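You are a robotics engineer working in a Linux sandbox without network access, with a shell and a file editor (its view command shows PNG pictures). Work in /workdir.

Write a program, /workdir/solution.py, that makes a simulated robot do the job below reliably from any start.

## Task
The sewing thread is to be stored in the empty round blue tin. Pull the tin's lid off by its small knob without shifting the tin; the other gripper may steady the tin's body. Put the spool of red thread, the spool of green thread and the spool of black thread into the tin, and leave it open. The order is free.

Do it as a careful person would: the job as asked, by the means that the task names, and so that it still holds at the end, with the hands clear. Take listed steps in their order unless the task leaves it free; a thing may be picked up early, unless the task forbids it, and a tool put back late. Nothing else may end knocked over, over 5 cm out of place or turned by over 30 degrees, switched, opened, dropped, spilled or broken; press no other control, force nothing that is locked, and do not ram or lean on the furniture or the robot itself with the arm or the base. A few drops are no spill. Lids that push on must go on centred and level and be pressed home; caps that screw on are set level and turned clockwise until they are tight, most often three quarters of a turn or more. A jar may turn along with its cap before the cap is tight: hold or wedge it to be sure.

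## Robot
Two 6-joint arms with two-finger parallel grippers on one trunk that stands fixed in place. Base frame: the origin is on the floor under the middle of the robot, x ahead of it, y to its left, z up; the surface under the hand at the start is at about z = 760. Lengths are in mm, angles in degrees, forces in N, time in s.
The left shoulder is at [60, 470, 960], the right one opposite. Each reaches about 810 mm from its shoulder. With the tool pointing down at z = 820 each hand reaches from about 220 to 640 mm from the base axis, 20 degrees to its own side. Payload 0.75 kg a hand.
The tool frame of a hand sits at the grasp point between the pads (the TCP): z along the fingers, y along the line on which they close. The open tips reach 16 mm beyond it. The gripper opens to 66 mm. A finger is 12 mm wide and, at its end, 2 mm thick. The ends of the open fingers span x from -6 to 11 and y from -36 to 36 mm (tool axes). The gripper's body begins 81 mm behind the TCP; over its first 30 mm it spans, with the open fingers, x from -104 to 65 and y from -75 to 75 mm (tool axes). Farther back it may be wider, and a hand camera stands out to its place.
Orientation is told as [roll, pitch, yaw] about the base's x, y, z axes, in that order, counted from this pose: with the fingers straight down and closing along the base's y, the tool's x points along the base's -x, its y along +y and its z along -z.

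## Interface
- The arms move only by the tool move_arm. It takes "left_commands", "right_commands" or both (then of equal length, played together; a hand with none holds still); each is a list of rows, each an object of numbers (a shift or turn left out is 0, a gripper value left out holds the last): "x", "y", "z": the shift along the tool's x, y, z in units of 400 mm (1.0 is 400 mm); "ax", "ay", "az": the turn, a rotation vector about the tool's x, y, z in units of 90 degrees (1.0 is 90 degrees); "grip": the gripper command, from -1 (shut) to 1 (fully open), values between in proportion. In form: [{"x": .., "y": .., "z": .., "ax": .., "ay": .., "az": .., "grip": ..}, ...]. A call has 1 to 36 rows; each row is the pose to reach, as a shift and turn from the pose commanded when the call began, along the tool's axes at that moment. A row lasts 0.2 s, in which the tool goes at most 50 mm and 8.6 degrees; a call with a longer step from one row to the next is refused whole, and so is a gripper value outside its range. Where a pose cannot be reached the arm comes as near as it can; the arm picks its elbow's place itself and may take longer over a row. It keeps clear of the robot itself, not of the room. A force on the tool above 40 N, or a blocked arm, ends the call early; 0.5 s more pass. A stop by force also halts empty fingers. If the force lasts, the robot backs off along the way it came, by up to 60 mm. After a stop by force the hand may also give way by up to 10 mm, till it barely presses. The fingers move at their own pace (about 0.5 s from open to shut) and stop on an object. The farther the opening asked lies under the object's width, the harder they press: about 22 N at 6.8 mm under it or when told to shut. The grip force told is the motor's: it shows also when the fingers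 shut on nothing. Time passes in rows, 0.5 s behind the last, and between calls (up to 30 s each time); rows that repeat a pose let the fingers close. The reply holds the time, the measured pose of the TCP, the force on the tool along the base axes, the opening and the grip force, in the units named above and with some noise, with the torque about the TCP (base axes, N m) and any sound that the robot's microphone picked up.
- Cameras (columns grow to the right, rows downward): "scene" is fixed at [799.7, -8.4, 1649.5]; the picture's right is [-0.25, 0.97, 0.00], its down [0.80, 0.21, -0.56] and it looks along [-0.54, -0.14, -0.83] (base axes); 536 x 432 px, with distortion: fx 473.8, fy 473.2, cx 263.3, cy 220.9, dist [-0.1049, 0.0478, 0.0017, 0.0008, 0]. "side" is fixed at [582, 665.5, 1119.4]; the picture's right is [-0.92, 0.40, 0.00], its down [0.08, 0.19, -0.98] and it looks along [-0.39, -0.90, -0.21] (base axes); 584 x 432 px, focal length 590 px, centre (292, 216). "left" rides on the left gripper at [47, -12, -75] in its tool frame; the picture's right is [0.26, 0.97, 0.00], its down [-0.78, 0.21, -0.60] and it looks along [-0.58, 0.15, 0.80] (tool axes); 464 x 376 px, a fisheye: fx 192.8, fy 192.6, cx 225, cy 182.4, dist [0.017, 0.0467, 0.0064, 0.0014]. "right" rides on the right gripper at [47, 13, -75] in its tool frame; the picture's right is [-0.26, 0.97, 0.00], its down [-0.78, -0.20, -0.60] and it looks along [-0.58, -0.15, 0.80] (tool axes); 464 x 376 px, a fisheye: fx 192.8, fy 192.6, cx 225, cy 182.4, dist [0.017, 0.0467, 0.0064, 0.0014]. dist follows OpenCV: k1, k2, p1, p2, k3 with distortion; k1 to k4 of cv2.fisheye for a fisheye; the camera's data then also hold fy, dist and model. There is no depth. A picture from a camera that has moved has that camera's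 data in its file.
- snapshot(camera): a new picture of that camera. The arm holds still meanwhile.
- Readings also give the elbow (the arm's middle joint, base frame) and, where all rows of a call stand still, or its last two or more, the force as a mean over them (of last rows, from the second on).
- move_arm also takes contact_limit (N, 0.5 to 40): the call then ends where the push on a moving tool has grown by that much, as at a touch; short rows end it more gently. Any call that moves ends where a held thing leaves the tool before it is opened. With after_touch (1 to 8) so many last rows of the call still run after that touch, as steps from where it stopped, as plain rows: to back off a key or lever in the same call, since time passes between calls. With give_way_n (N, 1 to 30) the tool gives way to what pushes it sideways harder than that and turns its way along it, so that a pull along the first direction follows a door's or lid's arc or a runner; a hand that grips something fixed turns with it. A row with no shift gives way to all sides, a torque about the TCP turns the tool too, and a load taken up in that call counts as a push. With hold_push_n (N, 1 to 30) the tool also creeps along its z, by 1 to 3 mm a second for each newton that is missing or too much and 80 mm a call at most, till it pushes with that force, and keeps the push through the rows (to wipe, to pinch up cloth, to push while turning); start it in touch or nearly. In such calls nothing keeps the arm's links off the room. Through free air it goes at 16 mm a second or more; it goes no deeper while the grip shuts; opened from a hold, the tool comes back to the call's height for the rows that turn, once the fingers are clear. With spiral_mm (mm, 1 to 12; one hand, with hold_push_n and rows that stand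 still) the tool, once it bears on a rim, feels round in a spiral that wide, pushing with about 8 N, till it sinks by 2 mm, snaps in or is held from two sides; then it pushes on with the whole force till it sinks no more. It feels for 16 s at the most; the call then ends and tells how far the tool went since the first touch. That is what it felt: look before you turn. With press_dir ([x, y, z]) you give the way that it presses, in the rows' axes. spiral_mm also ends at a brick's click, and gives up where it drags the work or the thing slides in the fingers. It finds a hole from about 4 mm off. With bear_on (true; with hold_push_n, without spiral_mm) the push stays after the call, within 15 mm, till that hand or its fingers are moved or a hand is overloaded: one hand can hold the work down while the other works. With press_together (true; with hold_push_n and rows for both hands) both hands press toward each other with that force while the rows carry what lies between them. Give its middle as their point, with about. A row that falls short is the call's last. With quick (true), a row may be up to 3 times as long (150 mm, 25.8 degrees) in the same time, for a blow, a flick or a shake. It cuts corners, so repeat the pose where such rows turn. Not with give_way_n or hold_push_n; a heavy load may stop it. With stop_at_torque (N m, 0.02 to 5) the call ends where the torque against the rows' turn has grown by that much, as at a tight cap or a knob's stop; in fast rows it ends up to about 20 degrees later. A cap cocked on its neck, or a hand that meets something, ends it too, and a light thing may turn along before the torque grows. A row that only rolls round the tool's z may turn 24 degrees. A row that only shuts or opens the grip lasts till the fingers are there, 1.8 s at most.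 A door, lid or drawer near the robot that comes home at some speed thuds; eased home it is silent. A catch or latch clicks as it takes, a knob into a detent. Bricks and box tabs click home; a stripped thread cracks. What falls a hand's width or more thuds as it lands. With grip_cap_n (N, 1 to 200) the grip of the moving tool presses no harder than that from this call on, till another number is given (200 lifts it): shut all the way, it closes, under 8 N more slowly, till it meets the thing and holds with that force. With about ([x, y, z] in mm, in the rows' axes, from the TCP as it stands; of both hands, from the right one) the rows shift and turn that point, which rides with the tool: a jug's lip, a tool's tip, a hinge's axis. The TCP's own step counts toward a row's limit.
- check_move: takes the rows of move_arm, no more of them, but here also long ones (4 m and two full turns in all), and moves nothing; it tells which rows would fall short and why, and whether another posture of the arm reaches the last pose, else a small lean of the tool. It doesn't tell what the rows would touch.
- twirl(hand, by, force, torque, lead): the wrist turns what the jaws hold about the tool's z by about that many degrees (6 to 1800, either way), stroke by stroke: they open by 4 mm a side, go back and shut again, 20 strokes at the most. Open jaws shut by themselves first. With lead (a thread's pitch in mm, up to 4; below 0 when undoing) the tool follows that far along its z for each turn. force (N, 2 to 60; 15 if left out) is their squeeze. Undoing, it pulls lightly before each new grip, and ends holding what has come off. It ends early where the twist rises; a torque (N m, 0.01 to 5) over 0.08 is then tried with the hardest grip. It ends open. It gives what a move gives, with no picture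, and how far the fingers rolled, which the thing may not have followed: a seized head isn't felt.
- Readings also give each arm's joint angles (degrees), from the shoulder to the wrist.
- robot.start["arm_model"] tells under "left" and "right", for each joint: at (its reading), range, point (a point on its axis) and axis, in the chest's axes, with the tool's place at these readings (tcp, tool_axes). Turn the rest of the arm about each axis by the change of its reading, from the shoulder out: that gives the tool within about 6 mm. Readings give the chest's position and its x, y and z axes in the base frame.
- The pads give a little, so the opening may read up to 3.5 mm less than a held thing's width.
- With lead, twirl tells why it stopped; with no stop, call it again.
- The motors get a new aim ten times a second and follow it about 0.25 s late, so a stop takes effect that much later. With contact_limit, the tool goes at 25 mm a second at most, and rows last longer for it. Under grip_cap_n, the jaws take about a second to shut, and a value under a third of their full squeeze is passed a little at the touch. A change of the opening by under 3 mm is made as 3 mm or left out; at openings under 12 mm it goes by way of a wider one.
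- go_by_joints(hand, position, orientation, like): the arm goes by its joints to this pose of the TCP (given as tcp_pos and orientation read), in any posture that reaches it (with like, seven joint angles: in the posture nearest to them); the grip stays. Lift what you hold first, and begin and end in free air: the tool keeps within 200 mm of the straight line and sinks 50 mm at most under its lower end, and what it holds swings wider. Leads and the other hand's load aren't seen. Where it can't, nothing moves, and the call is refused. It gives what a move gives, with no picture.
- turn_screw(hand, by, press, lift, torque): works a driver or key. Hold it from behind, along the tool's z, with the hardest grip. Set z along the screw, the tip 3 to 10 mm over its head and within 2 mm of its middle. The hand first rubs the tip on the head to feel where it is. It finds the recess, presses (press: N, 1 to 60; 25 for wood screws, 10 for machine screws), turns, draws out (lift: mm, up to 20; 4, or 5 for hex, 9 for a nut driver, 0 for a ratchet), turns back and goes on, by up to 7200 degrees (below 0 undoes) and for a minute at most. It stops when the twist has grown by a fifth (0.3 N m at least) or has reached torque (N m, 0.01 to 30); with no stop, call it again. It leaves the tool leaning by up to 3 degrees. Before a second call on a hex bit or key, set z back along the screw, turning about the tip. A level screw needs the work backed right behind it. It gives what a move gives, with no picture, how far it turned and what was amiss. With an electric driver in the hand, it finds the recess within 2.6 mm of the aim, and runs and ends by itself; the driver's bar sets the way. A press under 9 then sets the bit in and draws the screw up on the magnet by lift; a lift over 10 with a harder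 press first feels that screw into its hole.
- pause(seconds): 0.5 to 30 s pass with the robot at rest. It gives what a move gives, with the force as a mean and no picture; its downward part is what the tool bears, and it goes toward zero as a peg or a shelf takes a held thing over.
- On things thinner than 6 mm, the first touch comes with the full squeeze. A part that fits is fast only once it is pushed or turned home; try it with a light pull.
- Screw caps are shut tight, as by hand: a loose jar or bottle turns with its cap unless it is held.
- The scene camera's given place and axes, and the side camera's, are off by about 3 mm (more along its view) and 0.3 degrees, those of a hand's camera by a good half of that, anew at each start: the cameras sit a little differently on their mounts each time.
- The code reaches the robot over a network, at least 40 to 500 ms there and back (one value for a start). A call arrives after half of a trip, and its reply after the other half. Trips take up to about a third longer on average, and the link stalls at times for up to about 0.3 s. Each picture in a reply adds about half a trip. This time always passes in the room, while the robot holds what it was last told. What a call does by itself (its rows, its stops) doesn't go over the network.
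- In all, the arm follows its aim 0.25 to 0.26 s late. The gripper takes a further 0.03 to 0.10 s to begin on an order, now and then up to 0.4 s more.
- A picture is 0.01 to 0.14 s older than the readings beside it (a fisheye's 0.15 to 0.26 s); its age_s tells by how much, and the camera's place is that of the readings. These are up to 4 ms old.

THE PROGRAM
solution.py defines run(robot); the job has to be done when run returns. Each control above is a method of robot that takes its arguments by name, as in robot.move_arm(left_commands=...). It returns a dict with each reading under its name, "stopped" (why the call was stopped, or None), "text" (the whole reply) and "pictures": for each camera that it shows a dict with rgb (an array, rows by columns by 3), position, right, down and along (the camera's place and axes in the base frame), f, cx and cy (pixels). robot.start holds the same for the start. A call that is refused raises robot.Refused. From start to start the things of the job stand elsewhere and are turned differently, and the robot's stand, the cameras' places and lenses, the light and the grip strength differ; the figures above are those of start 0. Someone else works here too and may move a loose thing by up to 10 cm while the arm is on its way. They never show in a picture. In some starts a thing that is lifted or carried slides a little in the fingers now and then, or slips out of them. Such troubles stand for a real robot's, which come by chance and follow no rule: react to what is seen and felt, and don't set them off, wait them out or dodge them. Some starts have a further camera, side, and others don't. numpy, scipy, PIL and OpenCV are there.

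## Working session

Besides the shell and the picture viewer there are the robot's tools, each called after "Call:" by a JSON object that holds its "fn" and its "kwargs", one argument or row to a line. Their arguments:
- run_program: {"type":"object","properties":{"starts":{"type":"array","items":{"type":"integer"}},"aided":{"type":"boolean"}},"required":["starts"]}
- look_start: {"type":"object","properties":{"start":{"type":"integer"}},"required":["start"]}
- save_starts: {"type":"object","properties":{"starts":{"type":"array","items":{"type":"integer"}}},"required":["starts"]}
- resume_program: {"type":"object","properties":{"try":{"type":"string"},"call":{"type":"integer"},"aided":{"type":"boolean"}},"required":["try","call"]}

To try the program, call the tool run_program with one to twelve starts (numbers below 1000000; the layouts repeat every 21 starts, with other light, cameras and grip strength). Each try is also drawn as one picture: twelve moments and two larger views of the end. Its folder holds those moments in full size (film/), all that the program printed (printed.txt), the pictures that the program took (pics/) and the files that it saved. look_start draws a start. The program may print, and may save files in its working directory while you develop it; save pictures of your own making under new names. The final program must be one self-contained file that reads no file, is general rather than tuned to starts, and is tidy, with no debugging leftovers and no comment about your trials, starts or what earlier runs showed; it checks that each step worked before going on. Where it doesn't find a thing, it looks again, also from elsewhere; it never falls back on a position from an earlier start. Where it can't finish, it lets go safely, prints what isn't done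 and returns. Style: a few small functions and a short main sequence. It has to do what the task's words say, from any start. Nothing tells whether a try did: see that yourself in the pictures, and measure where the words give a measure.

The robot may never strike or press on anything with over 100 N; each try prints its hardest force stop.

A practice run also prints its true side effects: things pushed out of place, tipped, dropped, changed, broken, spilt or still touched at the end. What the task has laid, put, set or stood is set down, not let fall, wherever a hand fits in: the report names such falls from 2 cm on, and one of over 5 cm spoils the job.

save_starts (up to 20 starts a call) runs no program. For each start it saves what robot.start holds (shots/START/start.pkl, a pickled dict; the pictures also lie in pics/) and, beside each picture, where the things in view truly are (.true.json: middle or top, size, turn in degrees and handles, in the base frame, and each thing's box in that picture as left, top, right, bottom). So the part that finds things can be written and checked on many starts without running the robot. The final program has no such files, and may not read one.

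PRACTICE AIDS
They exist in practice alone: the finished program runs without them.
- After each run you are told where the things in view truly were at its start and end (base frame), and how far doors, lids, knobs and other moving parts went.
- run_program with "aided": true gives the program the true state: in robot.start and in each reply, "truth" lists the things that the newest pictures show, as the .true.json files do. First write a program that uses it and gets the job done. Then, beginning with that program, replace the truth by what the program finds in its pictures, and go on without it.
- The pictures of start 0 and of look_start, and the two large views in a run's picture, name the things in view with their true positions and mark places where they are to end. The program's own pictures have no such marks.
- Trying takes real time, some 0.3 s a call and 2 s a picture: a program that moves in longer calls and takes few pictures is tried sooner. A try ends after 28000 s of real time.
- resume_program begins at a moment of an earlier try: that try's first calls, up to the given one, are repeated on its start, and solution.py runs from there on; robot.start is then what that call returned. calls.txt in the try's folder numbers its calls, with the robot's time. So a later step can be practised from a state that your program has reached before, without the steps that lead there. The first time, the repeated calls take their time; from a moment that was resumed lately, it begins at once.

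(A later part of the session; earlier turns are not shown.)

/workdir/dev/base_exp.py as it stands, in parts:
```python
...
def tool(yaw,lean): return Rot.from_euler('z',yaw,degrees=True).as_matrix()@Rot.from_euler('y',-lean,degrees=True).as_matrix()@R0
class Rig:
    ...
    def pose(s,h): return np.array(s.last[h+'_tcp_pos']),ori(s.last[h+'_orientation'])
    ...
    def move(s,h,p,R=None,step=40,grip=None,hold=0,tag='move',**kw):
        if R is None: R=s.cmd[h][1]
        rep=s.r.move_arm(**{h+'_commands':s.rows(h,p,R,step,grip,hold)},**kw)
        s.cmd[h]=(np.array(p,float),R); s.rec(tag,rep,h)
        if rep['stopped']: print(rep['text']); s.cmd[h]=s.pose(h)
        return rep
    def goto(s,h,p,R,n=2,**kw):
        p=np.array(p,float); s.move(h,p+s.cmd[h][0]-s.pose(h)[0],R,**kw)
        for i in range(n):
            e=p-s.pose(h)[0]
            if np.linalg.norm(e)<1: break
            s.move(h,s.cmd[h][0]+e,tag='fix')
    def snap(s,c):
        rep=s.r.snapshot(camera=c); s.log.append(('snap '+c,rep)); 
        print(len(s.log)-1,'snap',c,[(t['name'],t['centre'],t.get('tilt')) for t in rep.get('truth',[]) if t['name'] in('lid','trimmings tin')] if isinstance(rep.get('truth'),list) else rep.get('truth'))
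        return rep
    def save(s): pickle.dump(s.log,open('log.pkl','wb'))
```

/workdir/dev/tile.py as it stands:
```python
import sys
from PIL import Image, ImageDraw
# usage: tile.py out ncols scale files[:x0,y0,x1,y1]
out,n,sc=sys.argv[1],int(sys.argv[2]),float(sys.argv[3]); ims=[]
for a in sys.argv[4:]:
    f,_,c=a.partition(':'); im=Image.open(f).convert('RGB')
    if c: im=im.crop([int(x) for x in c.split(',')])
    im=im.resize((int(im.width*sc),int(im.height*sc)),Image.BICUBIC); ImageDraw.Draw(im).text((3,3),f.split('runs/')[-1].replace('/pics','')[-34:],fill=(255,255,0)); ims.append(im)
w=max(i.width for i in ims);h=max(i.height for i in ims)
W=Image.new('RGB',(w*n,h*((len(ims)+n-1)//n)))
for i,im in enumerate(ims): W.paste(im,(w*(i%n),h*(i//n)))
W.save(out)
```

```bash
cd /workdir; head -12 runs/004_start0/printed.txt | cut -c1-250; ls runs/004_start0/pics | grep png | tr '\n' ' '; P=runs/004_start0/pics; python3 dev/tile.py dev/t.png 3 1.3 $P/007_right.png $P/010_right.png $P/028_right.png $P/011_side.png:0,130,300,432 $P/021_side.png:0,130,300,432 $P/027_side.png:0,130,300,432
```

```text
1 move t 2.0 cmd [ 451. -104.  900.] pos [449.6, -106.4, 902.7] [-0.3, 0.2, 0.0] F [-13.9, -12.6, 0.1] T [-0.2, 0.39, 0.03] gap 43.0 0.0 stop None []
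2 fix t 2.8 cmd [ 452.4 -101.6  897.3] pos [451.9, -102.7, 900.0] [-0.2, 0.0, 0.0] F [-15.0, -15.8, -1.9] T [0.05, 0.11, -0.03] gap 43.0 0.1 stop None []
3 fix t 3.6 cmd [ 451.5 -102.9  897.3] pos [452.2, -102.4, 899.5] [-0.1, -0.1, 0.0] F [5.6, 4.4, 5.1] T [-0.23, 0.43, -0.01] gap 43.0 0.0 stop None []
4 move t 5.0 cmd [ 450.3 -104.5  864.8] pos [451.1, -103.1, 871.4] [0.2, -0.4, 0.0] F [2.0, 0.4, 6.1] T [-0.22, 0.37, 0.02] gap 43.0 0.1 stop None []
5 fix t 5.8 cmd [ 450.2 -105.4  860.4] pos [451.2, -103.2, 866.7] [0.2, -0.4, 0.0] F [1.8, 2.4, 5.2] T [-0.25, 0.38, -0.01] gap 43.0 0.2 stop None []
6 snap right [('trimmings tin', [450.0, -100.0, 802.0], 0), ('lid', [450.0, -100.0, 848.0], 0)]
7 snap side [('trimmings tin', [450.0, -100.0, 802.0], 0), ('lid', [450.0, -100.0, 848.0], 0)]
8 move t 8.0 cmd [ 450.2 -105.4  860.4] pos [451.6, -103.4, 866.2] [0.3, -0.4, 0.0] F [-0.2, 0.8, 6.7] T [-0.29, 0.1, -0.01] gap 20.2 22.2 stop None []
9 snap right [('trimmings tin', [450.0, -98.0, 802.0], 0), ('lid', [450.0, -98.0, 848.0], 0)]
10 snap side [('trimmings tin', [450.0, -98.0, 802.0], 0), ('lid', [450.0, -98.0, 848.0], 0)]
11 move t 9.9 cmd [ 450.2 -105.4  866.4] pos [451.3, -103.6, 866.2] [0.2, -0.3, -0.1] F [-1.4, -0.2, 0.0] T [0.38, -0.46, 0.01] gap 20.2 22.5 stop None []
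12 snap side [('trimmings tin', [450.0, -98.0, 802.0], 0), ('lid', [450.0, -98.0, 848.0], 0)]
000_left.png 000_right.png 000_scene.png 000_side.png 007_right.png 008_side.png 010_right.png 011_side.png 013_side.png 016_side.png 018_side.png 020_side.png 023_side.png 025_side.png 027_side.png 030_side.png 031_right.png Traceback (most recent call last):
  File "/workdir/dev/tile.py", line 6, in <module>
    f,_,c=a.partition(':'); im=Image.open(f).convert('RGB')
                               ~~~~~~~~~~^^^
    fp = builtins.open(filename, "rb")
FileNotFoundError: [Errno 2] No such file or directory: 'runs/004_start0/pics/028_right.png'
```

View /workdir/dev/t.png

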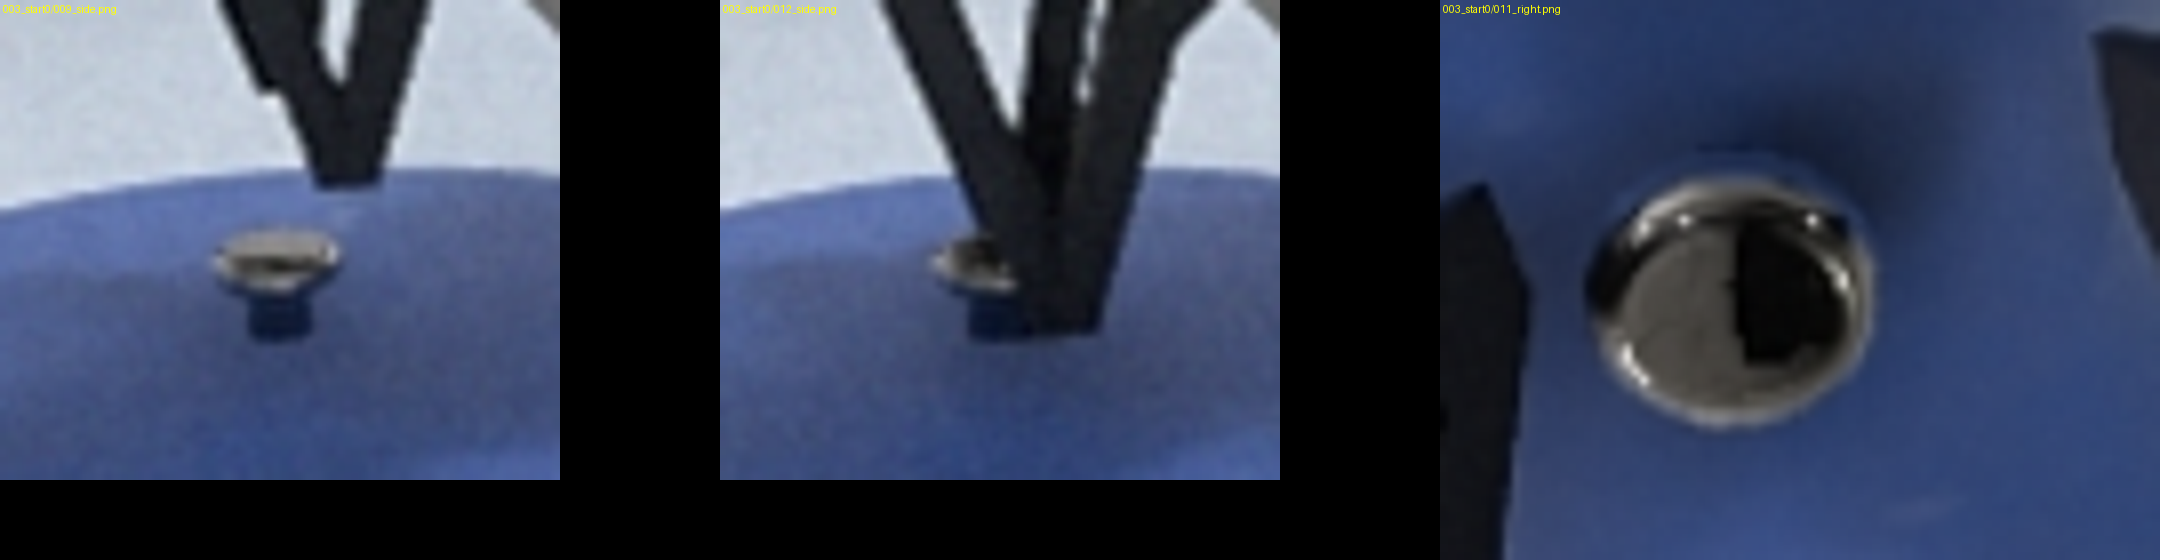

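```bash
cd /workdir; P=runs/004_start0/pics; python3 dev/tile.py dev/t.png 3 1.2 $P/007_right.png $P/010_right.png $P/031_right.png $P/011_side.png:0,130,300,432 $P/023_side.png:0,130,300,432 $P/030_side.png:0,130,300,432
```

```text
(no output)
```

View /workdir/dev/t.png

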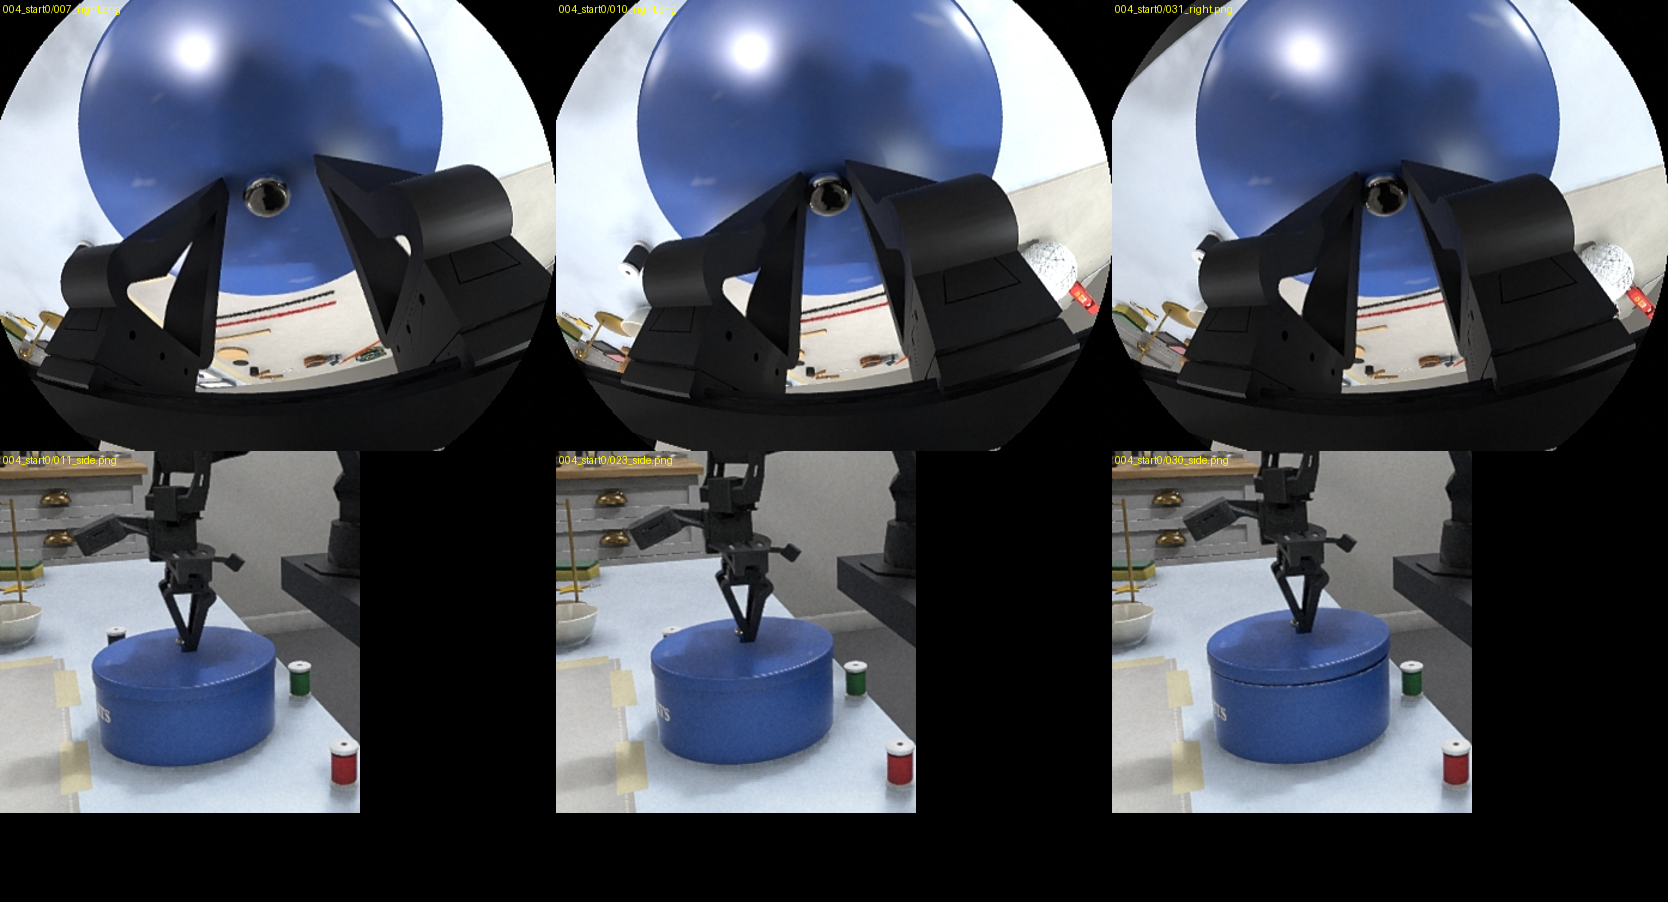

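```bash
cd /workdir; cat > dev/cam.py <<'E'
import numpy as np, cv2
from scipy.optimize import least_squares
from scipy.spatial.transform import Rotation as Rot
from scipy import ndimage as ndi
class View:
    def __init__(s,pic):
        s.rgb=pic['rgb']; s.pos=np.array(pic['position'],float); s.axes=np.array([pic['right'],pic['down'],pic['along']],float)
        s.f=np.array([pic['f'],pic.get('fy',pic['f'])]); s.c=np.array([pic['cx'],pic['cy']]); s.dist=np.array(pic.get('dist',np.zeros(5)),float); s.fish=pic.get('model')=='fisheye'
        s.K=np.array([[s.f[0],0,s.c[0]],[0,s.f[1],s.c[1]],[0,0,1]])
    def pixel(s,P):
        q=(np.asarray(P,float)-s.pos)@s.axes.T
        if s.fish:
            r=np.hypot(q[...,0],q[...,1])+1e-9; t=np.arctan2(r,q[...,2]); t2=t*t;k=s.dist
            return q[...,:2]*(t*(1+t2*(k[0]+t2*(k[1]+t2*(k[2]+t2*k[3]))))/r)[...,None]*s.f+s.c
        x,y=q[...,0]/q[...,2],q[...,1]/q[...,2]; r2=x*x+y*y; k1,k2,p1,p2,k3=s.dist; g=1+r2*(k1+r2*(k2+r2*k3))
        return np.stack([x*g+2*p1*x*y+p2*(r2+2*x*x),y*g+p1*(r2+2*y*y)+2*p2*x*y],-1)*s.f+s.c
    def ray(s,uv):
        uv=np.asarray(uv,float); sh=uv.shape[:-1]; p=uv.reshape(-1,1,2)
        n=(cv2.fisheye.undistortPoints(p,s.K,s.dist[:4]) if s.fish else cv2.undistortPoints(p,s.K,s.dist)).reshape(-1,2)
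        d=np.c_[n,np.ones(len(n))]@s.axes; d/=np.linalg.norm(d,axis=1,keepdims=True)
        return d.reshape(*sh,3)
    def on_plane(s,uv,z):
        d=s.ray(uv); return s.pos+d*((z-s.pos[2])/d[...,2])[...,None]
def blueness(rgb):
    im=cv2.GaussianBlur(rgb.astype(np.float32),(0,0),0.8)
    return np.log((im[...,2]+12)/(im[...,0]+12))
E
cat > dev/lidfit.py <<'E'
import sys,pickle; sys.path.insert(0,'dev')
from cam import *
def lid_edge(v):
    b=blueness(v.rgb); lum=v.rgb.astype(float).mean(2)
    m=(b>0.42)&(v.rgb[...,2]>50)
    lab,n=ndi.label(m); m=ndi.binary_fill_holes(lab==1+np.argmax(np.bincount(lab.ravel())[1:]))
    c=max(cv2.findContours(m.astype(np.uint8),cv2.RETR_EXTERNAL,cv2.CHAIN_APPROX_NONE)[0],key=len)[:,0].astype(float)
    mx=ndi.maximum_filter(v.rgb[...,0],5); mn=ndi.minimum_filter(v.rgb[...,2],7)
    i=c.astype(int); ok=(mx[i[:,1],i[:,0]]>130)&(mn[i[:,1],i[:,0]]>50)&(c[:,1]>2)
    c=c[ok]; n=c-np.argwhere(m).mean(0)[::-1]; n/=np.linalg.norm(n,axis=1,keepdims=True)
    t=np.arange(-3,3.1,.25); pts=c[:,None]+n[:,None]*t[:,None]
    pr=ndi.map_coordinates(ndi.gaussian_filter(v.rgb[...,0].astype(float),.7),[pts[...,1],pts[...,0]],order=1)
    k=np.argmax(np.gradient(pr,axis=1),1)
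    return pts[np.arange(len(c)),k],m
def knob(v,guess,z=862):
    g=cv2.GaussianBlur(v.rgb.astype(np.float32),(0,0),0.7); b=blueness(v.rgb)
    a=np.linspace(0,2*np.pi,40,endpoint=False); ring=np.c_[np.cos(a),np.sin(a),0*a]
    best=np.r_[guess[:2],z]
    for span,st in((24,1.5),(2,.25)):
        xs=np.arange(-span,span+.01,st); C=best+np.stack(np.meshgrid(xs,xs,[0]),-1).reshape(-1,3)
        def samp(r):
            p=v.pixel(C[:,None]+ring*r); return ndi.map_coordinates(b,[p[...,1],p[...,0]],order=1)
        sc=np.clip(samp(11.2)-samp(8.8),-.3,.5).mean(1); best=C[np.argmax(sc)]
    return best,sc.max()
def fit(v,ctr,use_knob=True):
    e,m=lid_edge(v); d=v.ray(e); k,ks=knob(v,ctr); kd=(k-v.pos)/np.linalg.norm(k-v.pos)
    def res(x):
        n=np.array([x[3],x[4],1]);n/=np.linalg.norm(n); c=x[:3]
        P=v.pos+d*((c-v.pos)@n/(d@n))[:,None]; r=np.linalg.norm(P-c,axis=1)-101
        return np.r_[r,(np.cross(c+n*17-v.pos,kd)*5) if use_knob else []]
    s=least_squares(res,[ctr[0],ctr[1],844,0,0],loss='cauchy',f_scale=1,x_scale=[1,1,1,.01,.01])
    return s.x,np.median(abs(s.fun)),k,ks,e
if __name__=='__main__':
  for f in sys.argv[1:]:
    log=pickle.load(open(f,'rb'))
    for i,(tag,rep) in enumerate(log):
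        if tag in('snap right','snap left'):
            h=tag[5:]; v=View(rep['pictures'][h]); T={t['name']:t for t in rep['truth']}
            if 'lid' not in T: continue
            c=np.array(T['lid']['centre'],float)
            x,r,k,ks,e=fit(v,c); x2=fit(v,c,False)[0]
            print(i,h,rep[h+'_tcp_pos'],'knob-true',np.round(x[:3]+17*np.r_[x[3:],1]-c-[0,0,13],1),'tilt',np.round(np.degrees(x[3:]),1),'res %.2f'%r,'ks %.2f'%ks,'| circle only',np.round(x2[:3]-c+[0,0,4],1),np.round(np.degrees(x2[3:]),1))
E
python3 dev/lidfit.py runs/003_start0/log.pkl runs/004_start0/log.pkl
```

```text
Traceback (most recent call last):
  File "/workdir/dev/lidfit.py", line 42, in <module>
    print(i,h,rep[h+'_tcp_pos'],'knob-true',np.round(x[:3]+17*np.r_[x[3:],1]-c-[0,0,13],1),'tilt',np.round(np.degrees(x[3:]),1),'res %.2f'%r,'ks %.2f'%ks,'| circle only',np.round(x2[:3]-c+[0,0,4],1),np.round(np.degrees(x2[3:]),1))
              ~~~^^^^^^^^^^^^^^
KeyError: 'right_tcp_pos'
```

```bash
cd /workdir; python3 - <<'E'
import pickle
log=pickle.load(open('runs/003_start0/log.pkl','rb')); print(log[4][1].keys(), log[4][1]['text'], log[3][1].keys())
E
sed -i "s/        if tag in('snap right'/        if 'right_tcp_pos' in rep: last=rep\n        if tag in('snap right'/; s/rep\[h+'_tcp_pos'\]/last[h+'_tcp_pos']/" dev/lidfit.py; python3 dev/lidfit.py runs/003_start0/log.pkl runs/004_start0/log.pkl
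```

```text
dict_keys(['stopped', 'text', 'taken', 'truth', 'pictures']) taken dict_keys(['stopped', 'text', 'time', 'left_tcp_pos', 'left_orientation', 'left_ft_force', 'left_wrist_torque', 'left_finger_gap', 'left_finger_force', 'left_joint angles', 'left_elbow', 'right_tcp_pos', 'right_orientation', 'right_ft_force', 'right_wrist_torque', 'right_finger_gap', 'right_finger_force', 'right_joint angles', 'right_elbow', "right joints allow a turn about the tool's z of", 'chest position', 'chest axes', 'truth', 'pictures'])
4 right [450.6, -99.2, 960.5] knob-true [  2.2 -10.9  -7.1] tilt [1.7 2.8] res 0.16 ks 0.48 | circle only [  1.7 -11.5  -7.1] [1.6 3.1]
7 right [450.1, -99.6, 899.2] knob-true [ 3.7 -7.5 -6.8] tilt [1.6 2.8] res 0.19 ks 0.50 | circle only [ 3.4 -8.2 -6.8] [1.7 2.9]
10 right [449.7, -99.5, 871.6] knob-true [ 4.3 -6.6 -7.3] tilt [1.5 2.8] res 0.14 ks 0.47 | circle only [ 3.9 -7.4 -7.3] [1.6 2.8]
6 right [451.2, -103.2, 866.7] knob-true [ 4.5 -6.3 -5.7] tilt [1.6 2.7] res 0.14 ks 0.50 | circle only [ 4.  -6.9 -5.7] [1.6 2.9]
9 right [451.6, -103.4, 866.2] knob-true [ 5.  -6.4 -5.8] tilt [1.7 2.5] res 0.14 ks 0.36 | circle only [ 5.4 -7.1 -5.9] [2.6 2.5]
27 right [447.6, -107.2, 886.3] knob-true [ 6.9 -6.3 -5.9] tilt [4.4 3.7] res 0.15 ks 0.26 | circle only [ 4.6 -7.2 -5.9] [3.5 3.9]
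```

```bash
cd /workdir; cat dev/base_exp.py > solution.py; cat >> solution.py <<'E'
def run(robot):
    g=Rig(robot)
    try:
        h='left'
        g.move(h,[445,350,1000],tool(-23,0)); g.snap('side')
        g.move(h,[445,350,1000],tool(67,0)); g.snap('side')
        g.move(h,[330,400,1000],tool(0,0)); g.snap('left')
        h='right'; R=tool(0,0)
        g.goto(h,[452,-106,900],R,grip=0.3)
        g.goto(h,[454,-106,866],R,step=10); g.snap('right')
        for i in range(6):
            g.move(h,g.cmd[h][0]+[0,0,-3],step=2,hold=1)
        g.snap('right');g.snap('side')
        g.move(h,g.cmd[h][0]+[0,0,10],step=4,hold=1)
        g.goto(h,[454,-106.3,861],R,step=10,n=3); g.snap('right')
        g.move(h,g.cmd[h][0],grip=-1,hold=2); g.snap('right')
        p0=g.pose(h)[0]
        for i in range(16):
            e=p0-g.pose(h)[0]
            g.move(h,g.cmd[h][0]+[e[0],e[1],4],step=3); print([t['centre'] for t in g.last['truth'] if t['name'] in('lid','trimmings tin')])
        g.snap('right')
        g.move(h,g.cmd[h][0]+[0,0,30]); g.snap('scene')
        g.move(h,[400,-540,g.cmd[h][0][2]],step=25); g.snap('right')
        g.move(h,[400,-540,800],step=15)
        for i in range(7):
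            g.move(h,g.cmd[h][0]+[0,0,-4],step=2)
        g.snap('right')
        g.move(h,g.cmd[h][0],grip=0.3,hold=2)
        g.move(h,[400,-540,950],grip=1); g.snap('right'); g.snap('scene')
        g.goto(h,[450,-100,930],tool(40,0)); g.snap('right')
        g.goto(h,[450,-100,900],tool(40,20)); g.snap('right')
        g.goto(h,[503,-361,900],tool(10,0)); g.snap('right')
        g.goto(h,[503,-361,840],tool(10,0)); g.snap('right')
        g.goto(h,[507,-365,792],tool(10,0)); g.snap('right')
        g.move(h,g.cmd[h][0],grip=-1,hold=2); g.snap('right')
        g.move(h,g.cmd[h][0]+[0,0,120]); g.snap('right')
        g.goto(h,[450,-100,910],tool(40,0)); g.snap('right')
        g.goto(h,[450,-100,805],tool(40,0),step=15); g.snap('right')
        for i in range(7):
            g.move(h,g.cmd[h][0]+[0,0,-4],step=2)
        g.move(h,g.cmd[h][0],grip=0.4,hold=2); g.snap('right')
        g.move(h,g.cmd[h][0]+[0,0,150],step=20); g.snap('right'); g.snap('scene')
    finally: g.save()
E
```

```text
(no output)
```

Call:
{"fn": "run_program", "kwargs": {
  "starts": [0],
  "aided": true
}}

```text
start 0: the program ran to its end; ended at 101 s after 105 calls; force stops 1, the hardest at 40 N; side effects: none; picture: runs/005_start0/film.png
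truly, at the start (base frame, mm): trimmings tin middle [450.0, -100.0, 802.0], turned 90.0 degrees; thread spool middle [339.0, 92.0, 781.0], turned -31.0 degrees; thread spool middle [308.0, -123.0, 781.0], turned 179.0 degrees; thread spool middle [503.0, -361.0, 781.0], turned -118.0 degrees; lid middle [450.0, -100.0, 848.0], turned 90.0 degrees
truly, at the end (base frame, mm): trimmings tin middle [449.0, -104.0, 802.0], turned 89.0 degrees; thread spool middle [339.0, 92.0, 781.0], turned -31.0 degrees; thread spool middle [308.0, -123.0, 781.0], turned 179.0 degrees; thread spool middle [445.0, -96.0, 785.0], turned -87.0 degrees; outlet switch middle [350.0, 612.0, 765.0], turned to 12.0 degrees (shut -12.0, open 12.0); glue gun plug middle [430.0, 612.0, 774.0], turned 90.0 degrees; pipe cleaner middle [703.0, -222.0, 763.0]; pipe cleaner middle [732.0, -223.0, 763.0]; coiling dowel middle [785.0, -270.0, 765.0], turned 94.0 degrees; yarn ball middle [729.0, 179.0, 806.0], turned 110.0 degrees
truly, parts that move: outlet switch turns from -12 (shut) to 12 (open) degrees: 12 at the start, 12 to 12 on the way, 12 at the end
', [408.0, -561.0, 777.0], 0), ('lid', [765.0, -470.0, 844.0], 0)]
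87 move t 84.8 cmd [454.5 -99.5 927.6] pos [453.9, -103.5, 925.2] [-0.4, 0.8, 39.8] F [-16.8, -16.0, -3.5] T [0.36, -0.21, -0.03] gap 22.1 21.4 stop None []
88 fix t 85.6 cmd [450.6 -96.  912.4] pos [451.5, -98.9, 915.0] [-0.4, 0.3, 39.9] F [2.2, 1.4, 5.5] T [-0.32, 0.32, 0.0] gap 22.1 21.7 stop None []
89 fix t 86.4 cmd [449.1 -97.1 907.4] pos [449.6, -99.7, 907.1] [-0.4, 0.5, 39.9] F [4.5, 2.5, 5.5] T [-0.32, 0.37, 0.03] gap 22.1 22.0 stop None []
90 snap right [('trimmings tin', [452.0, -101.0, 802.0], 0)]
91 move t 88.5 cmd [449.5 -97.4 805.3] pos [449.7, -99.6, 806.8] [-0.4, 0.3, 40.0] F [2.2, 2.2, 5.0] T [-0.24, 0.31, 0.0] gap 22.1 21.5 stop None []
92 fix t 89.3 cmd [449.8 -97.8 803.5] pos [449.8, -99.5, 805.4] [-0.4, 0.3, 40.0] F [1.8, 1.5, 5.7] T [-0.23, 0.37, -0.04] gap 22.1 21.9 stop None []
93 snap right [('trimmings tin', [452.0, -101.0, 802.0], 0)]
94 move t 90.5 cmd [449.8 -97.8 799.5] pos [450.0, -99.3, 801.4] [-0.4, 0.3, 40.0] F [2.0, 1.6, 4.4] T [-0.29, 0.39, -0.02] gap 22.1 21.8 stop None []
95 move t 91.5 cmd [449.8 -97.8 795.5] pos [450.0, -99.2, 797.6] [-0.4, 0.3, 40.0] F [1.9, 2.1, 4.7] T [-0.31, 0.37, 0.01] gap 22.1 21.6 stop None []
96 move t 92.5 cmd [449.8 -97.8 791.5] pos [450.1, -98.8, 794.7] [-0.4, 0.2, 40.0] F [-2.0, -1.0, 8.2] T [-0.25, 0.44, -0.01] gap 22.1 21.9 stop None []
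97 move t 93.5 cmd [449.8 -97.8 787.5] pos [451.0, -98.2, 794.5] [-0.4, -0.2, 40.0] F [0.6, 1.8, 9.8] T [-0.32, 0.37, 0.0] gap 22.1 21.6 stop None []
98 move t 94.5 cmd [449.8 -97.8 783.5] pos [452.5, -97.1, 794.6] [-0.3, -0.7, 40.0] F [2.4, 3.3, 13.9] T [-0.25, 0.38, -0.03] gap 22.1 22.1 stop None []
99 move t 95.5 cmd [449.8 -97.8 779.5] pos [453.1, -96.1, 794.4] [-0.3, -1.0, 40.0] F [-2.5, -2.1, 16.1] T [-0.32, 0.37, -0.01] gap 22.1 22.3 stop None []
100 move t 96.5 cmd [449.8 -97.8 775.5] pos [454.1, -95.6, 793.0] [-0.3, -1.3, 40.0] F [-5.1, -5.8, 18.6] T [-0.26, 0.36, -0.01] gap 21.8 21.7 stop None []
101 move t 97.9 cmd [449.8 -97.8 775.5] pos [451.0, -98.7, 779.6] [-0.4, 0.1, 40.0] F [0.8, 0.3, 10.5] T [-0.33, 0.14, -0.07] gap 46.6 0.0 stop None []
102 snap right [('trimmings tin', [452.0, -101.0, 802.0], 0)]
103 move t 100.2 cmd [449.8 -97.8 925.5] pos [447.9, -101.8, 899.1] [-0.6, 3.0, 40.0] F [1.3, 1.6, -7.8] T [0.24, -0.36, 0.0] gap 46.6 0.1 stop None []
104 snap right [('trimmings tin', [449.0, -104.0, 802.0], 0)]
105 snap scene [('trimmings tin', [449.0, -104.0, 802.0], 0)]
```

```bash
cd /workdir; grep -v '^left_\|^right_\|^chest\|^right joints\|^left joints' runs/005_start0/printed.txt | head -105 | sed 's/ T \[[^]]*\]//; s/stop None \[\]//; s/trimmings //' | cut -c1-200
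```

```text
1 move t 2.4 cmd [ 445.  350. 1000.] pos [444.1, 349.1, 1005.0] [-0.7, -0.5, -22.7] F [1.4, -0.6, 5.9] gap 66.0 0.1 
2 snap side [('tin', [450.0, -100.0, 802.0], 0), ('lid', [450.0, -100.0, 848.0], 0)]
3 move t 5.8 cmd [ 445.  350. 1000.] pos [445.2, 350.0, 1002.2] [-0.5, 0.8, 66.7] F [2.2, 0.2, 3.9] gap 66.0 0.1 
4 snap side [('tin', [450.0, -100.0, 802.0], 0), ('lid', [450.0, -100.0, 848.0], 0)]
5 move t 8.5 cmd [ 330.  400. 1000.] pos [332.0, 398.3, 997.2] [-0.8, 0.7, 0.1] F [12.1, -3.8, 2.9] gap 66.0 0.1 
6 snap left [('tin', [450.0, -100.0, 802.0], 0), ('lid', [450.0, -100.0, 848.0], 0)]
7 move t 10.6 cmd [ 452.  -106.   900.3] pos [450.1, -109.0, 903.4] [-0.3, 0.2, -0.1] F [-14.1, -12.7, 0.7] gap 43.0 0.1 
8 fix t 11.4 cmd [ 453.9 -103.   896.9] pos [453.8, -104.2, 899.5] [-0.1, 0.0, -0.1] F [-15.8, -16.5, -2.2] gap 43.0 0.1 
9 fix t 12.2 cmd [ 452.1 -104.8  897.4] pos [453.4, -105.0, 897.5] [-0.2, 0.1, 0.0] F [6.8, 5.4, 3.2] gap 43.0 0.0 
10 move t 13.6 cmd [ 452.7 -105.8  865.9] pos [453.2, -104.6, 872.6] [0.2, -0.4, 0.0] F [2.4, 2.4, 5.4] gap 43.0 0.1 
11 fix t 14.4 cmd [ 453.5 -107.2  859.3] pos [453.6, -104.4, 865.9] [0.2, -0.3, 0.0] F [0.1, 0.6, 5.1] gap 43.0 0.2 
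12 fix t 15.2 cmd [ 453.9 -108.8  859.4] pos [453.8, -104.5, 865.5] [0.2, -0.4, 0.0] F [11.9, 11.6, 11.4] gap 43.0 0.0 
13 snap right [('tin', [450.0, -100.0, 802.0], 0), ('lid', [450.0, -100.0, 848.0], 0)]
14 move t 16.6 cmd [ 453.9 -108.8  856.4] pos [453.9, -104.4, 865.5] [0.3, -0.5, 0.0] F [10.0, 10.9, 14.7] gap 43.2 1.0 
15 move t 17.8 cmd [ 453.9 -108.8  853.4] pos [454.3, -104.3, 865.6] [0.5, -0.7, -0.1] F [9.0, 9.7, 16.1] gap 43.4 1.2 
16 move t 19.0 cmd [ 453.9 -108.8  850.4] pos [455.1, -103.7, 865.7] [0.7, -0.9, -0.1] F [8.4, 9.3, 17.6] gap 43.4 0.8 
17 move t 20.2 cmd [ 453.9 -108.8  847.4] pos [455.6, -103.3, 865.7] [0.9, -1.1, -0.1] F [7.6, 8.5, 18.5] gap 43.4 0.8 
18 move t 21.4 cmd [ 453.9 -108.8  844.4] pos [456.1, -102.9, 865.8] [1.1, -1.4, -0.1] F [7.2, 7.7, 21.6] gap 43.5 1.1 
19 move t 22.6 cmd [ 453.9 -108.8  841.4] pos [456.7, -102.7, 865.8] [1.3, -1.7, -0.1] F [5.6, 7.3, 24.6] gap 43.5 0.7 
20 snap right [('tin', [453.0, -98.0, 802.0], 0), ('lid', [453.0, -98.0, 848.0], 0)]
21 snap side [('tin', [453.0, -98.0, 802.0], 0), ('lid', [453.0, -98.0, 848.0], 0)]
22 move t 24.3 cmd [ 453.9 -108.8  851.4] pos [456.6, -103.1, 865.9] [1.2, -1.5, 0.0] F [-9.0, -7.2, 7.1] gap 42.4 0.0 
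23 move t 25.1 cmd [ 451.3 -112.   846.5] pos [456.3, -103.5, 865.9] [1.5, -1.9, 0.0] F [14.5, 14.3, 17.7] gap 42.1 0.1 
24 fix t 25.9 cmd [ 449.  -114.8  841.6] pos [455.5, -104.5, 866.3] [2.1, -2.5, 0.1] F [13.9, 15.0, 20.3] gap 41.7 0.1 
25 fix t 26.7 cmd [ 447.5 -116.6  836.3] pos [455.2, -104.9, 866.4] [2.6, -3.0, 0.2] F [14.6, 15.7, 24.0] gap 41.5 0.0 
26 fix t 27.4 cmd [ 446.3 -118.   830.9] pos [455.1, -105.2, 866.4] [2.9, -3.4, 0.2] F [14.9, 16.4, 28.6] gap 41.5 0.0 
27 snap right [('tin', [452.0, -99.0, 802.0], 0), ('lid', [452.0, -99.0, 848.0], 0)]
28 move t 29.5 cmd [ 446.3 -118.   830.9] pos [455.0, -106.1, 865.2] [2.9, -3.3, 0.6] F [7.2, 8.2, 26.0] gap 19.6 22.5 
29 snap right [('tin', [452.0, -100.0, 802.0], 0), ('lid', [452.0, -100.0, 848.0], 0)]
30 move t 30.6 cmd [ 446.3 -118.   834.9] pos [455.0, -106.2, 865.1] [3.0, -3.3, 0.6] F [5.6, 6.7, 21.4] gap 19.6 22.1 
[[452.0, -100.0, 802.0], [452.0, -100.0, 848.0]]
31 move t 31.6 cmd [ 446.3 -117.9  838.9] pos [454.4, -106.8, 865.3] [2.8, -3.1, 0.6] F [2.9, 3.7, 16.6] gap 19.6 21.8 
[[452.0, -101.0, 802.0], [452.0, -101.0, 848.0]]
32 move t 32.6 cmd [ 446.9 -117.2  842.9] pos [452.5, -108.5, 865.3] [2.3, -2.6, 0.4] F [-6.6, -3.8, 12.3] gap 19.6 22.2 
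[[450.0, -103.0, 802.0], [450.0, -103.0, 848.0]]
33 move t 33.6 cmd [ 449.4 -114.8  846.9] pos [452.5, -108.6, 865.3] [1.7, -1.9, 0.3] F [-11.5, -8.5, 11.6] gap 19.6 22.1 
[[450.0, -103.0, 802.0], [450.0, -103.0, 848.0]]
34 move t 34.6 cmd [ 451.9 -112.3  850.9] pos [452.7, -108.4, 865.2] [1.0, -1.2, 0.3] F [-14.6, -12.3, 8.9] gap 19.6 21.1 
[[450.0, -103.0, 802.0], [450.0, -103.0, 848.0]]
35 move t 35.6 cmd [ 454.2 -110.   854.9] pos [453.7, -107.5, 865.3] [0.6, -0.7, 0.3] F [-15.6, -13.6, 5.1] gap 19.6 22.1 
[[451.0, -102.0, 802.0], [451.0, -102.0, 848.0]]
36 move t 36.6 cmd [ 455.5 -108.6  858.9] pos [454.6, -106.8, 865.1] [0.4, -0.5, 0.2] F [-17.0, -14.3, 1.7] gap 19.6 21.6 
[[452.0, -101.0, 802.0], [452.0, -101.0, 848.0]]
37 move t 37.6 cmd [ 455.9 -107.9  862.9] pos [454.7, -106.8, 864.9] [0.1, -0.1, 0.2] F [-17.2, -14.6, -1.2] gap 19.3 21.9 
[[452.0, -101.0, 802.0], [452.0, -101.0, 848.0]]
38 move t 38.6 cmd [ 456.2 -107.2  866.9] pos [455.1, -106.7, 866.4] [-0.2, 0.1, 0.2] F [-13.1, -12.0, -1.4] gap 19.1 21.7 
[[452.0, -102.0, 802.0], [452.0, -101.0, 849.0]]
39 move t 39.6 cmd [ 456.1 -106.6  870.9] pos [455.3, -107.0, 868.5] [-0.3, 0.2, 0.2] F [-14.3, -13.7, -3.2] gap 18.9 21.4 
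[[452.0, -102.0, 802.0], [452.0, -101.0, 852.0]]
40 move t 40.6 cmd [ 455.8 -105.7  874.9] pos [454.9, -107.0, 870.8] [-0.4, 0.3, 0.2] F [-13.3, -12.5, -4.9] gap 18.9 22.0 
[[452.0, -102.0, 802.0], [452.0, -101.0, 854.0]]
41 move t 41.6 cmd [ 455.9 -104.8  878.9] pos [455.2, -106.6, 873.1] [-0.5, 0.4, 0.1] F [-12.4, -11.5, -4.3] gap 18.9 21.7 
[[452.0, -102.0, 802.0], [452.0, -101.0, 856.0]]
42 move t 42.6 cmd [ 455.7 -104.3  882.9] pos [455.2, -106.4, 875.9] [-0.6, 0.5, 0.1] F [-10.0, -11.1, -5.3] gap 18.9 21.8 
[[452.0, -102.0, 802.0], [452.0, -101.0, 859.0]]
43 move t 43.6 cmd [ 455.5 -104.   886.9] pos [455.5, -106.1, 879.2] [-0.7, 0.6, 0.1] F [-9.9, -10.0, -4.6] gap 18.9 21.9 
[[452.0, -101.0, 802.0], [452.0, -100.0, 863.0]]
44 move t 44.6 cmd [ 455.  -104.   890.9] pos [454.5, -106.1, 880.1] [-0.9, 0.8, 0.0] F [-8.4, -8.3, -6.4] gap 18.9 22.3 
[[452.0, -101.0, 802.0], [451.0, -101.0, 863.0]]
45 move t 45.6 cmd [ 455.5 -104.   894.9] pos [454.6, -105.6, 883.3] [-1.0, 0.9, 0.1] F [-8.5, -8.0, -6.2] gap 18.9 22.6 
[[452.0, -101.0, 802.0], [451.0, -100.0, 866.0]]
46 snap right [('tin', [452.0, -101.0, 802.0], 0), ('lid', [451.0, -100.0, 866.0], 1)]
47 move t 46.5 cmd [ 455.5 -104.   924.9] pos [454.5, -105.5, 902.2] [-1.7, 1.7, 0.1] F [0.6, 1.6, -9.0] gap 18.9 22.1 
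48 snap scene [('tin', [452.0, -101.0, 802.0], 0), ('lid', [451.0, -100.0, 886.0], 1)]
49 move t 50.8 cmd [ 400.  -540.   924.9] pos [399.2, -536.0, 916.6] [0.8, 1.4, 0.2] F [10.4, -2.2, -3.1] gap 18.9 22.3 
50 snap right [('tin', [452.0, -101.0, 802.0], 0), ('lid', [400.0, -539.0, 899.0], 1), ('lid', [765.0, -470.0, 844.0], 0)]
51 move t 53.4 cmd [ 400. -540.  800.] pos [402.8, -537.8, 804.3] [0.6, -0.4, 0.0] F [1.1, -1.0, 6.2] gap 18.9 22.5 
52 move t 54.4 cmd [ 400. -540.  796.] pos [402.4, -537.6, 799.6] [0.6, -0.5, 0.1] F [1.7, -0.9, 5.5] gap 18.9 21.6 
53 move t 55.4 cmd [ 400. -540.  792.] pos [402.7, -537.6, 797.0] [0.6, -0.5, 0.0] F [0.1, -0.3, 9.6] gap 18.9 22.1 
54 move t 56.4 cmd [ 400. -540.  788.] pos [403.6, -537.7, 794.7] [0.5, -0.7, -0.3] F [0.1, -0.6, 13.3] gap 19.1 22.2 
55 move t 57.4 cmd [ 400. -540.  784.] pos [404.7, -538.0, 794.5] [0.4, -1.1, -0.3] F [-2.0, 0.1, 26.2] gap 19.1 22.1 
56 move t 58.4 cmd [ 400. -540.  780.] pos [406.4, -538.5, 794.7] [0.3, -1.6, -0.3] F [-4.9, -0.9, 32.5] gap 19.1 21.7 
57 move t 59.5 cmd [ 400. -540.  776.] pos [408.6, -538.6, 794.5] [0.2, -2.3, -0.4] F [2.3, 0.0, 0.5] gap 19.1 22.0 stop stopped in row 2 (right hand): the force on the tool passed its limit at 40 N (
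time: 59.5
stops so far: 1, the hardest at 40 N
stopped in row 2 (right hand): the force on the tool passed its limit at 40 N (the readings are from after the stop); the commanded pose is now the measured one
58 move t 60.5 cmd [ 408.6 -538.6  790.5] pos [408.6, -538.6, 794.6] [0.1, -2.3, -0.3] F [3.5, -0.6, 8.4] gap 19.1 21.8 
59 snap right [('tin', [452.0, -101.0, 802.0], 0), ('lid', [409.0, -542.0, 777.0], 0), ('lid', [765.0, -470.0, 844.0], 0)]
60 move t 62.0 cmd [ 408.6 -538.6  790.5] pos [409.3, -537.1, 794.8] [0.4, -2.5, -0.4] F [-2.6, 2.5, 9.1] gap 42.6 0.1 
61 move t 63.4 cmd [ 400. -540.  950.] pos [397.9, -537.6, 939.3] [0.5, -0.9, -0.2] F [1.4, 0.2, -9.1] gap 65.5 0.1 
62 snap right [('tin', [452.0, -101.0, 802.0], 0), ('lid', [408.0, -561.0, 777.0], 0), ('lid', [765.0, -470.0, 844.0], 0)]
63 snap scene [('tin', [452.0, -101.0, 802.0], 0), ('lid', [408.0, -561.0, 777.0], 0), ('lid', [765.0, -470.0, 844.0], 0)]
64 move t 66.7 cmd [ 452.1 -102.4  940.7] pos [451.3, -106.2, 939.1] [-0.6, 0.5, 39.7] F [-16.3, -15.4, -4.8] gap 65.5 0.0 
65 fix t 67.5 cmd [450.8 -96.2 931.6] pos [449.7, -100.5, 931.4] [-0.6, 0.6, 40.0] F [-8.7, -8.6, 0.9] gap 65.5 0.0 
66 fix t 68.3 cmd [451.1 -95.7 930.2] pos [450.3, -99.7, 929.3] [-0.6, 0.7, 40.0] F [-9.6, -9.9, 0.4] gap 65.5 0.1 
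67 snap right [('tin', [452.0, -101.0, 802.0], 0)]
68 move t 69.6 cmd [450.8 -96.  900.9] pos [449.6, -100.5, 880.9] [-0.6, -17.3, 40.3] F [14.6, 13.2, -3.4] gap 65.5 0.0 
69 fix t 70.4 cmd [451.2 -95.5 920. ] pos [449.0, -101.0, 896.0] [-0.7, -17.3, 40.3] F [1.3, 0.6, -9.0] gap 65.5 0.1 
70 fix t 71.2 cmd [452.2 -94.5 924. ] pos [449.3, -100.0, 899.7] [-0.7, -17.3, 40.4] F [2.3, -0.6, -9.6] gap 65.5 0.1 
71 snap right [('tin', [452.0, -101.0, 802.0], 0)]
72 move t 73.3 cmd [ 505.9 -355.5  924.3] pos [503.3, -354.4, 920.3] [-0.2, 0.6, 10.1] F [-11.7, -3.2, -3.7] gap 65.5 0.1 
73 fix t 74.1 cmd [ 505.6 -362.1  904. ] pos [505.6, -361.4, 908.8] [-0.1, -0.2, 10.0] F [1.3, 0.5, 4.9] gap 65.5 0.1 
74 fix t 74.9 cmd [ 503.  -361.7  895.2] pos [503.3, -362.2, 899.9] [-0.1, -0.2, 10.0] F [2.8, 0.3, 6.7] gap 65.5 0.1 
75 snap right [('tin', [452.0, -101.0, 802.0], 0), ('lid', [408.0, -561.0, 777.0], 0), ('lid', [765.0, -470.0, 844.0], 0)]
76 move t 76.1 cmd [ 502.7 -360.5  835.3] pos [503.2, -362.7, 841.0] [-0.1, -0.1, 10.0] F [2.0, 0.4, 6.1] gap 65.5 0.2 
77 fix t 76.9 cmd [ 502.5 -358.8  834.3] pos [502.4, -360.8, 838.2] [-0.1, 0.0, 10.0] F [0.1, -0.2, 5.1] gap 65.5 0.0 
78 fix t 77.7 cmd [ 503.1 -359.   836.1] pos [502.3, -360.7, 838.0] [-0.1, 0.0, 10.0] F [-7.0, -1.3, 2.4] gap 65.5 0.0 
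79 snap right [('tin', [452.0, -101.0, 802.0], 0), ('lid', [408.0, -561.0, 777.0], 0), ('lid', [765.0, -470.0, 844.0], 0)]
80 move t 78.8 cmd [ 507.8 -363.3  790.1] pos [506.7, -363.0, 794.4] [-0.1, 0.0, 10.0] F [0.4, 0.3, 5.3] gap 65.5 0.1 
81 fix t 79.6 cmd [ 508.1 -365.3  787.7] pos [507.7, -364.7, 791.7] [-0.1, -0.1, 10.1] F [0.6, 0.9, 5.4] gap 65.5 0.1 
82 snap right [('tin', [452.0, -101.0, 802.0], 0), ('lid', [408.0, -561.0, 777.0], 0), ('lid', [765.0, -470.0, 844.0], 0)]
83 move t 81.3 cmd [ 508.1 -365.3  787.7] pos [507.9, -365.4, 791.0] [-0.1, -0.1, 10.1] F [-0.6, 1.2, 7.2] gap 22.1 21.7 
84 snap right [('tin', [452.0, -101.0, 802.0], 0), ('lid', [408.0, -561.0, 777.0], 0), ('lid', [765.0, -470.0, 844.0], 0)]
85 move t 82.7 cmd [ 508.1 -365.3  907.7] pos [503.6, -365.8, 890.1] [-0.2, 2.2, 10.2] F [0.1, 0.4, -7.7] gap 22.1 21.8 
86 snap right [('tin', [452.0, -101.0, 802.0], 0), ('lid', [408.0, -561.0, 777.0], 0), ('lid', [765.0, -470.0, 844.0], 0)]
```

View /workdir/runs/005_start0/film.png

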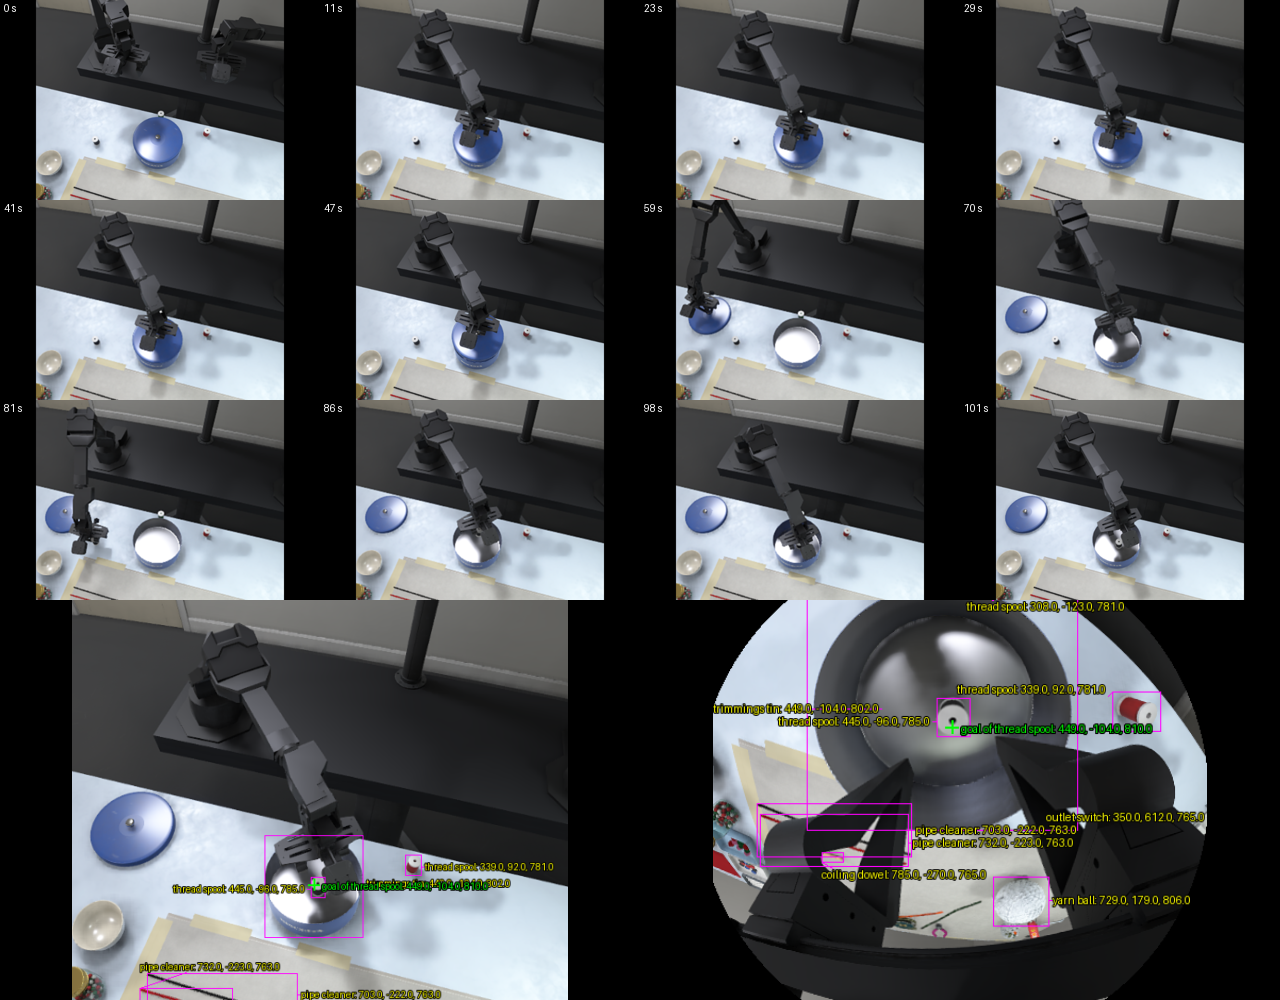

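```bash
cd /workdir; P=runs/005_start0/pics; ls $P | grep png | tr '\n' ' '; python3 dev/tile.py dev/t.png 2 1.5 $(ls $P/*_side.png | sed -n '2,3p'); python3 dev/tile.py dev/t2.png 4 1 $(ls $P/*_left.png | tail -1) $(ls $P/*_right.png | tail -15)
```

```text
000_left.png 000_right.png 000_scene.png 000_side.png 002_side.png 005_side.png 007_left.png 015_right.png 024_right.png 025_side.png 031_right.png 034_right.png 053_right.png 056_scene.png 058_right.png 069_right.png 072_right.png 073_scene.png 077_right.png 082_right.png 087_right.png 091_right.png 094_right.png 097_right.png 099_right.png 104_right.png 107_right.png 118_right.png 120_right.png 121_scene.png 
```

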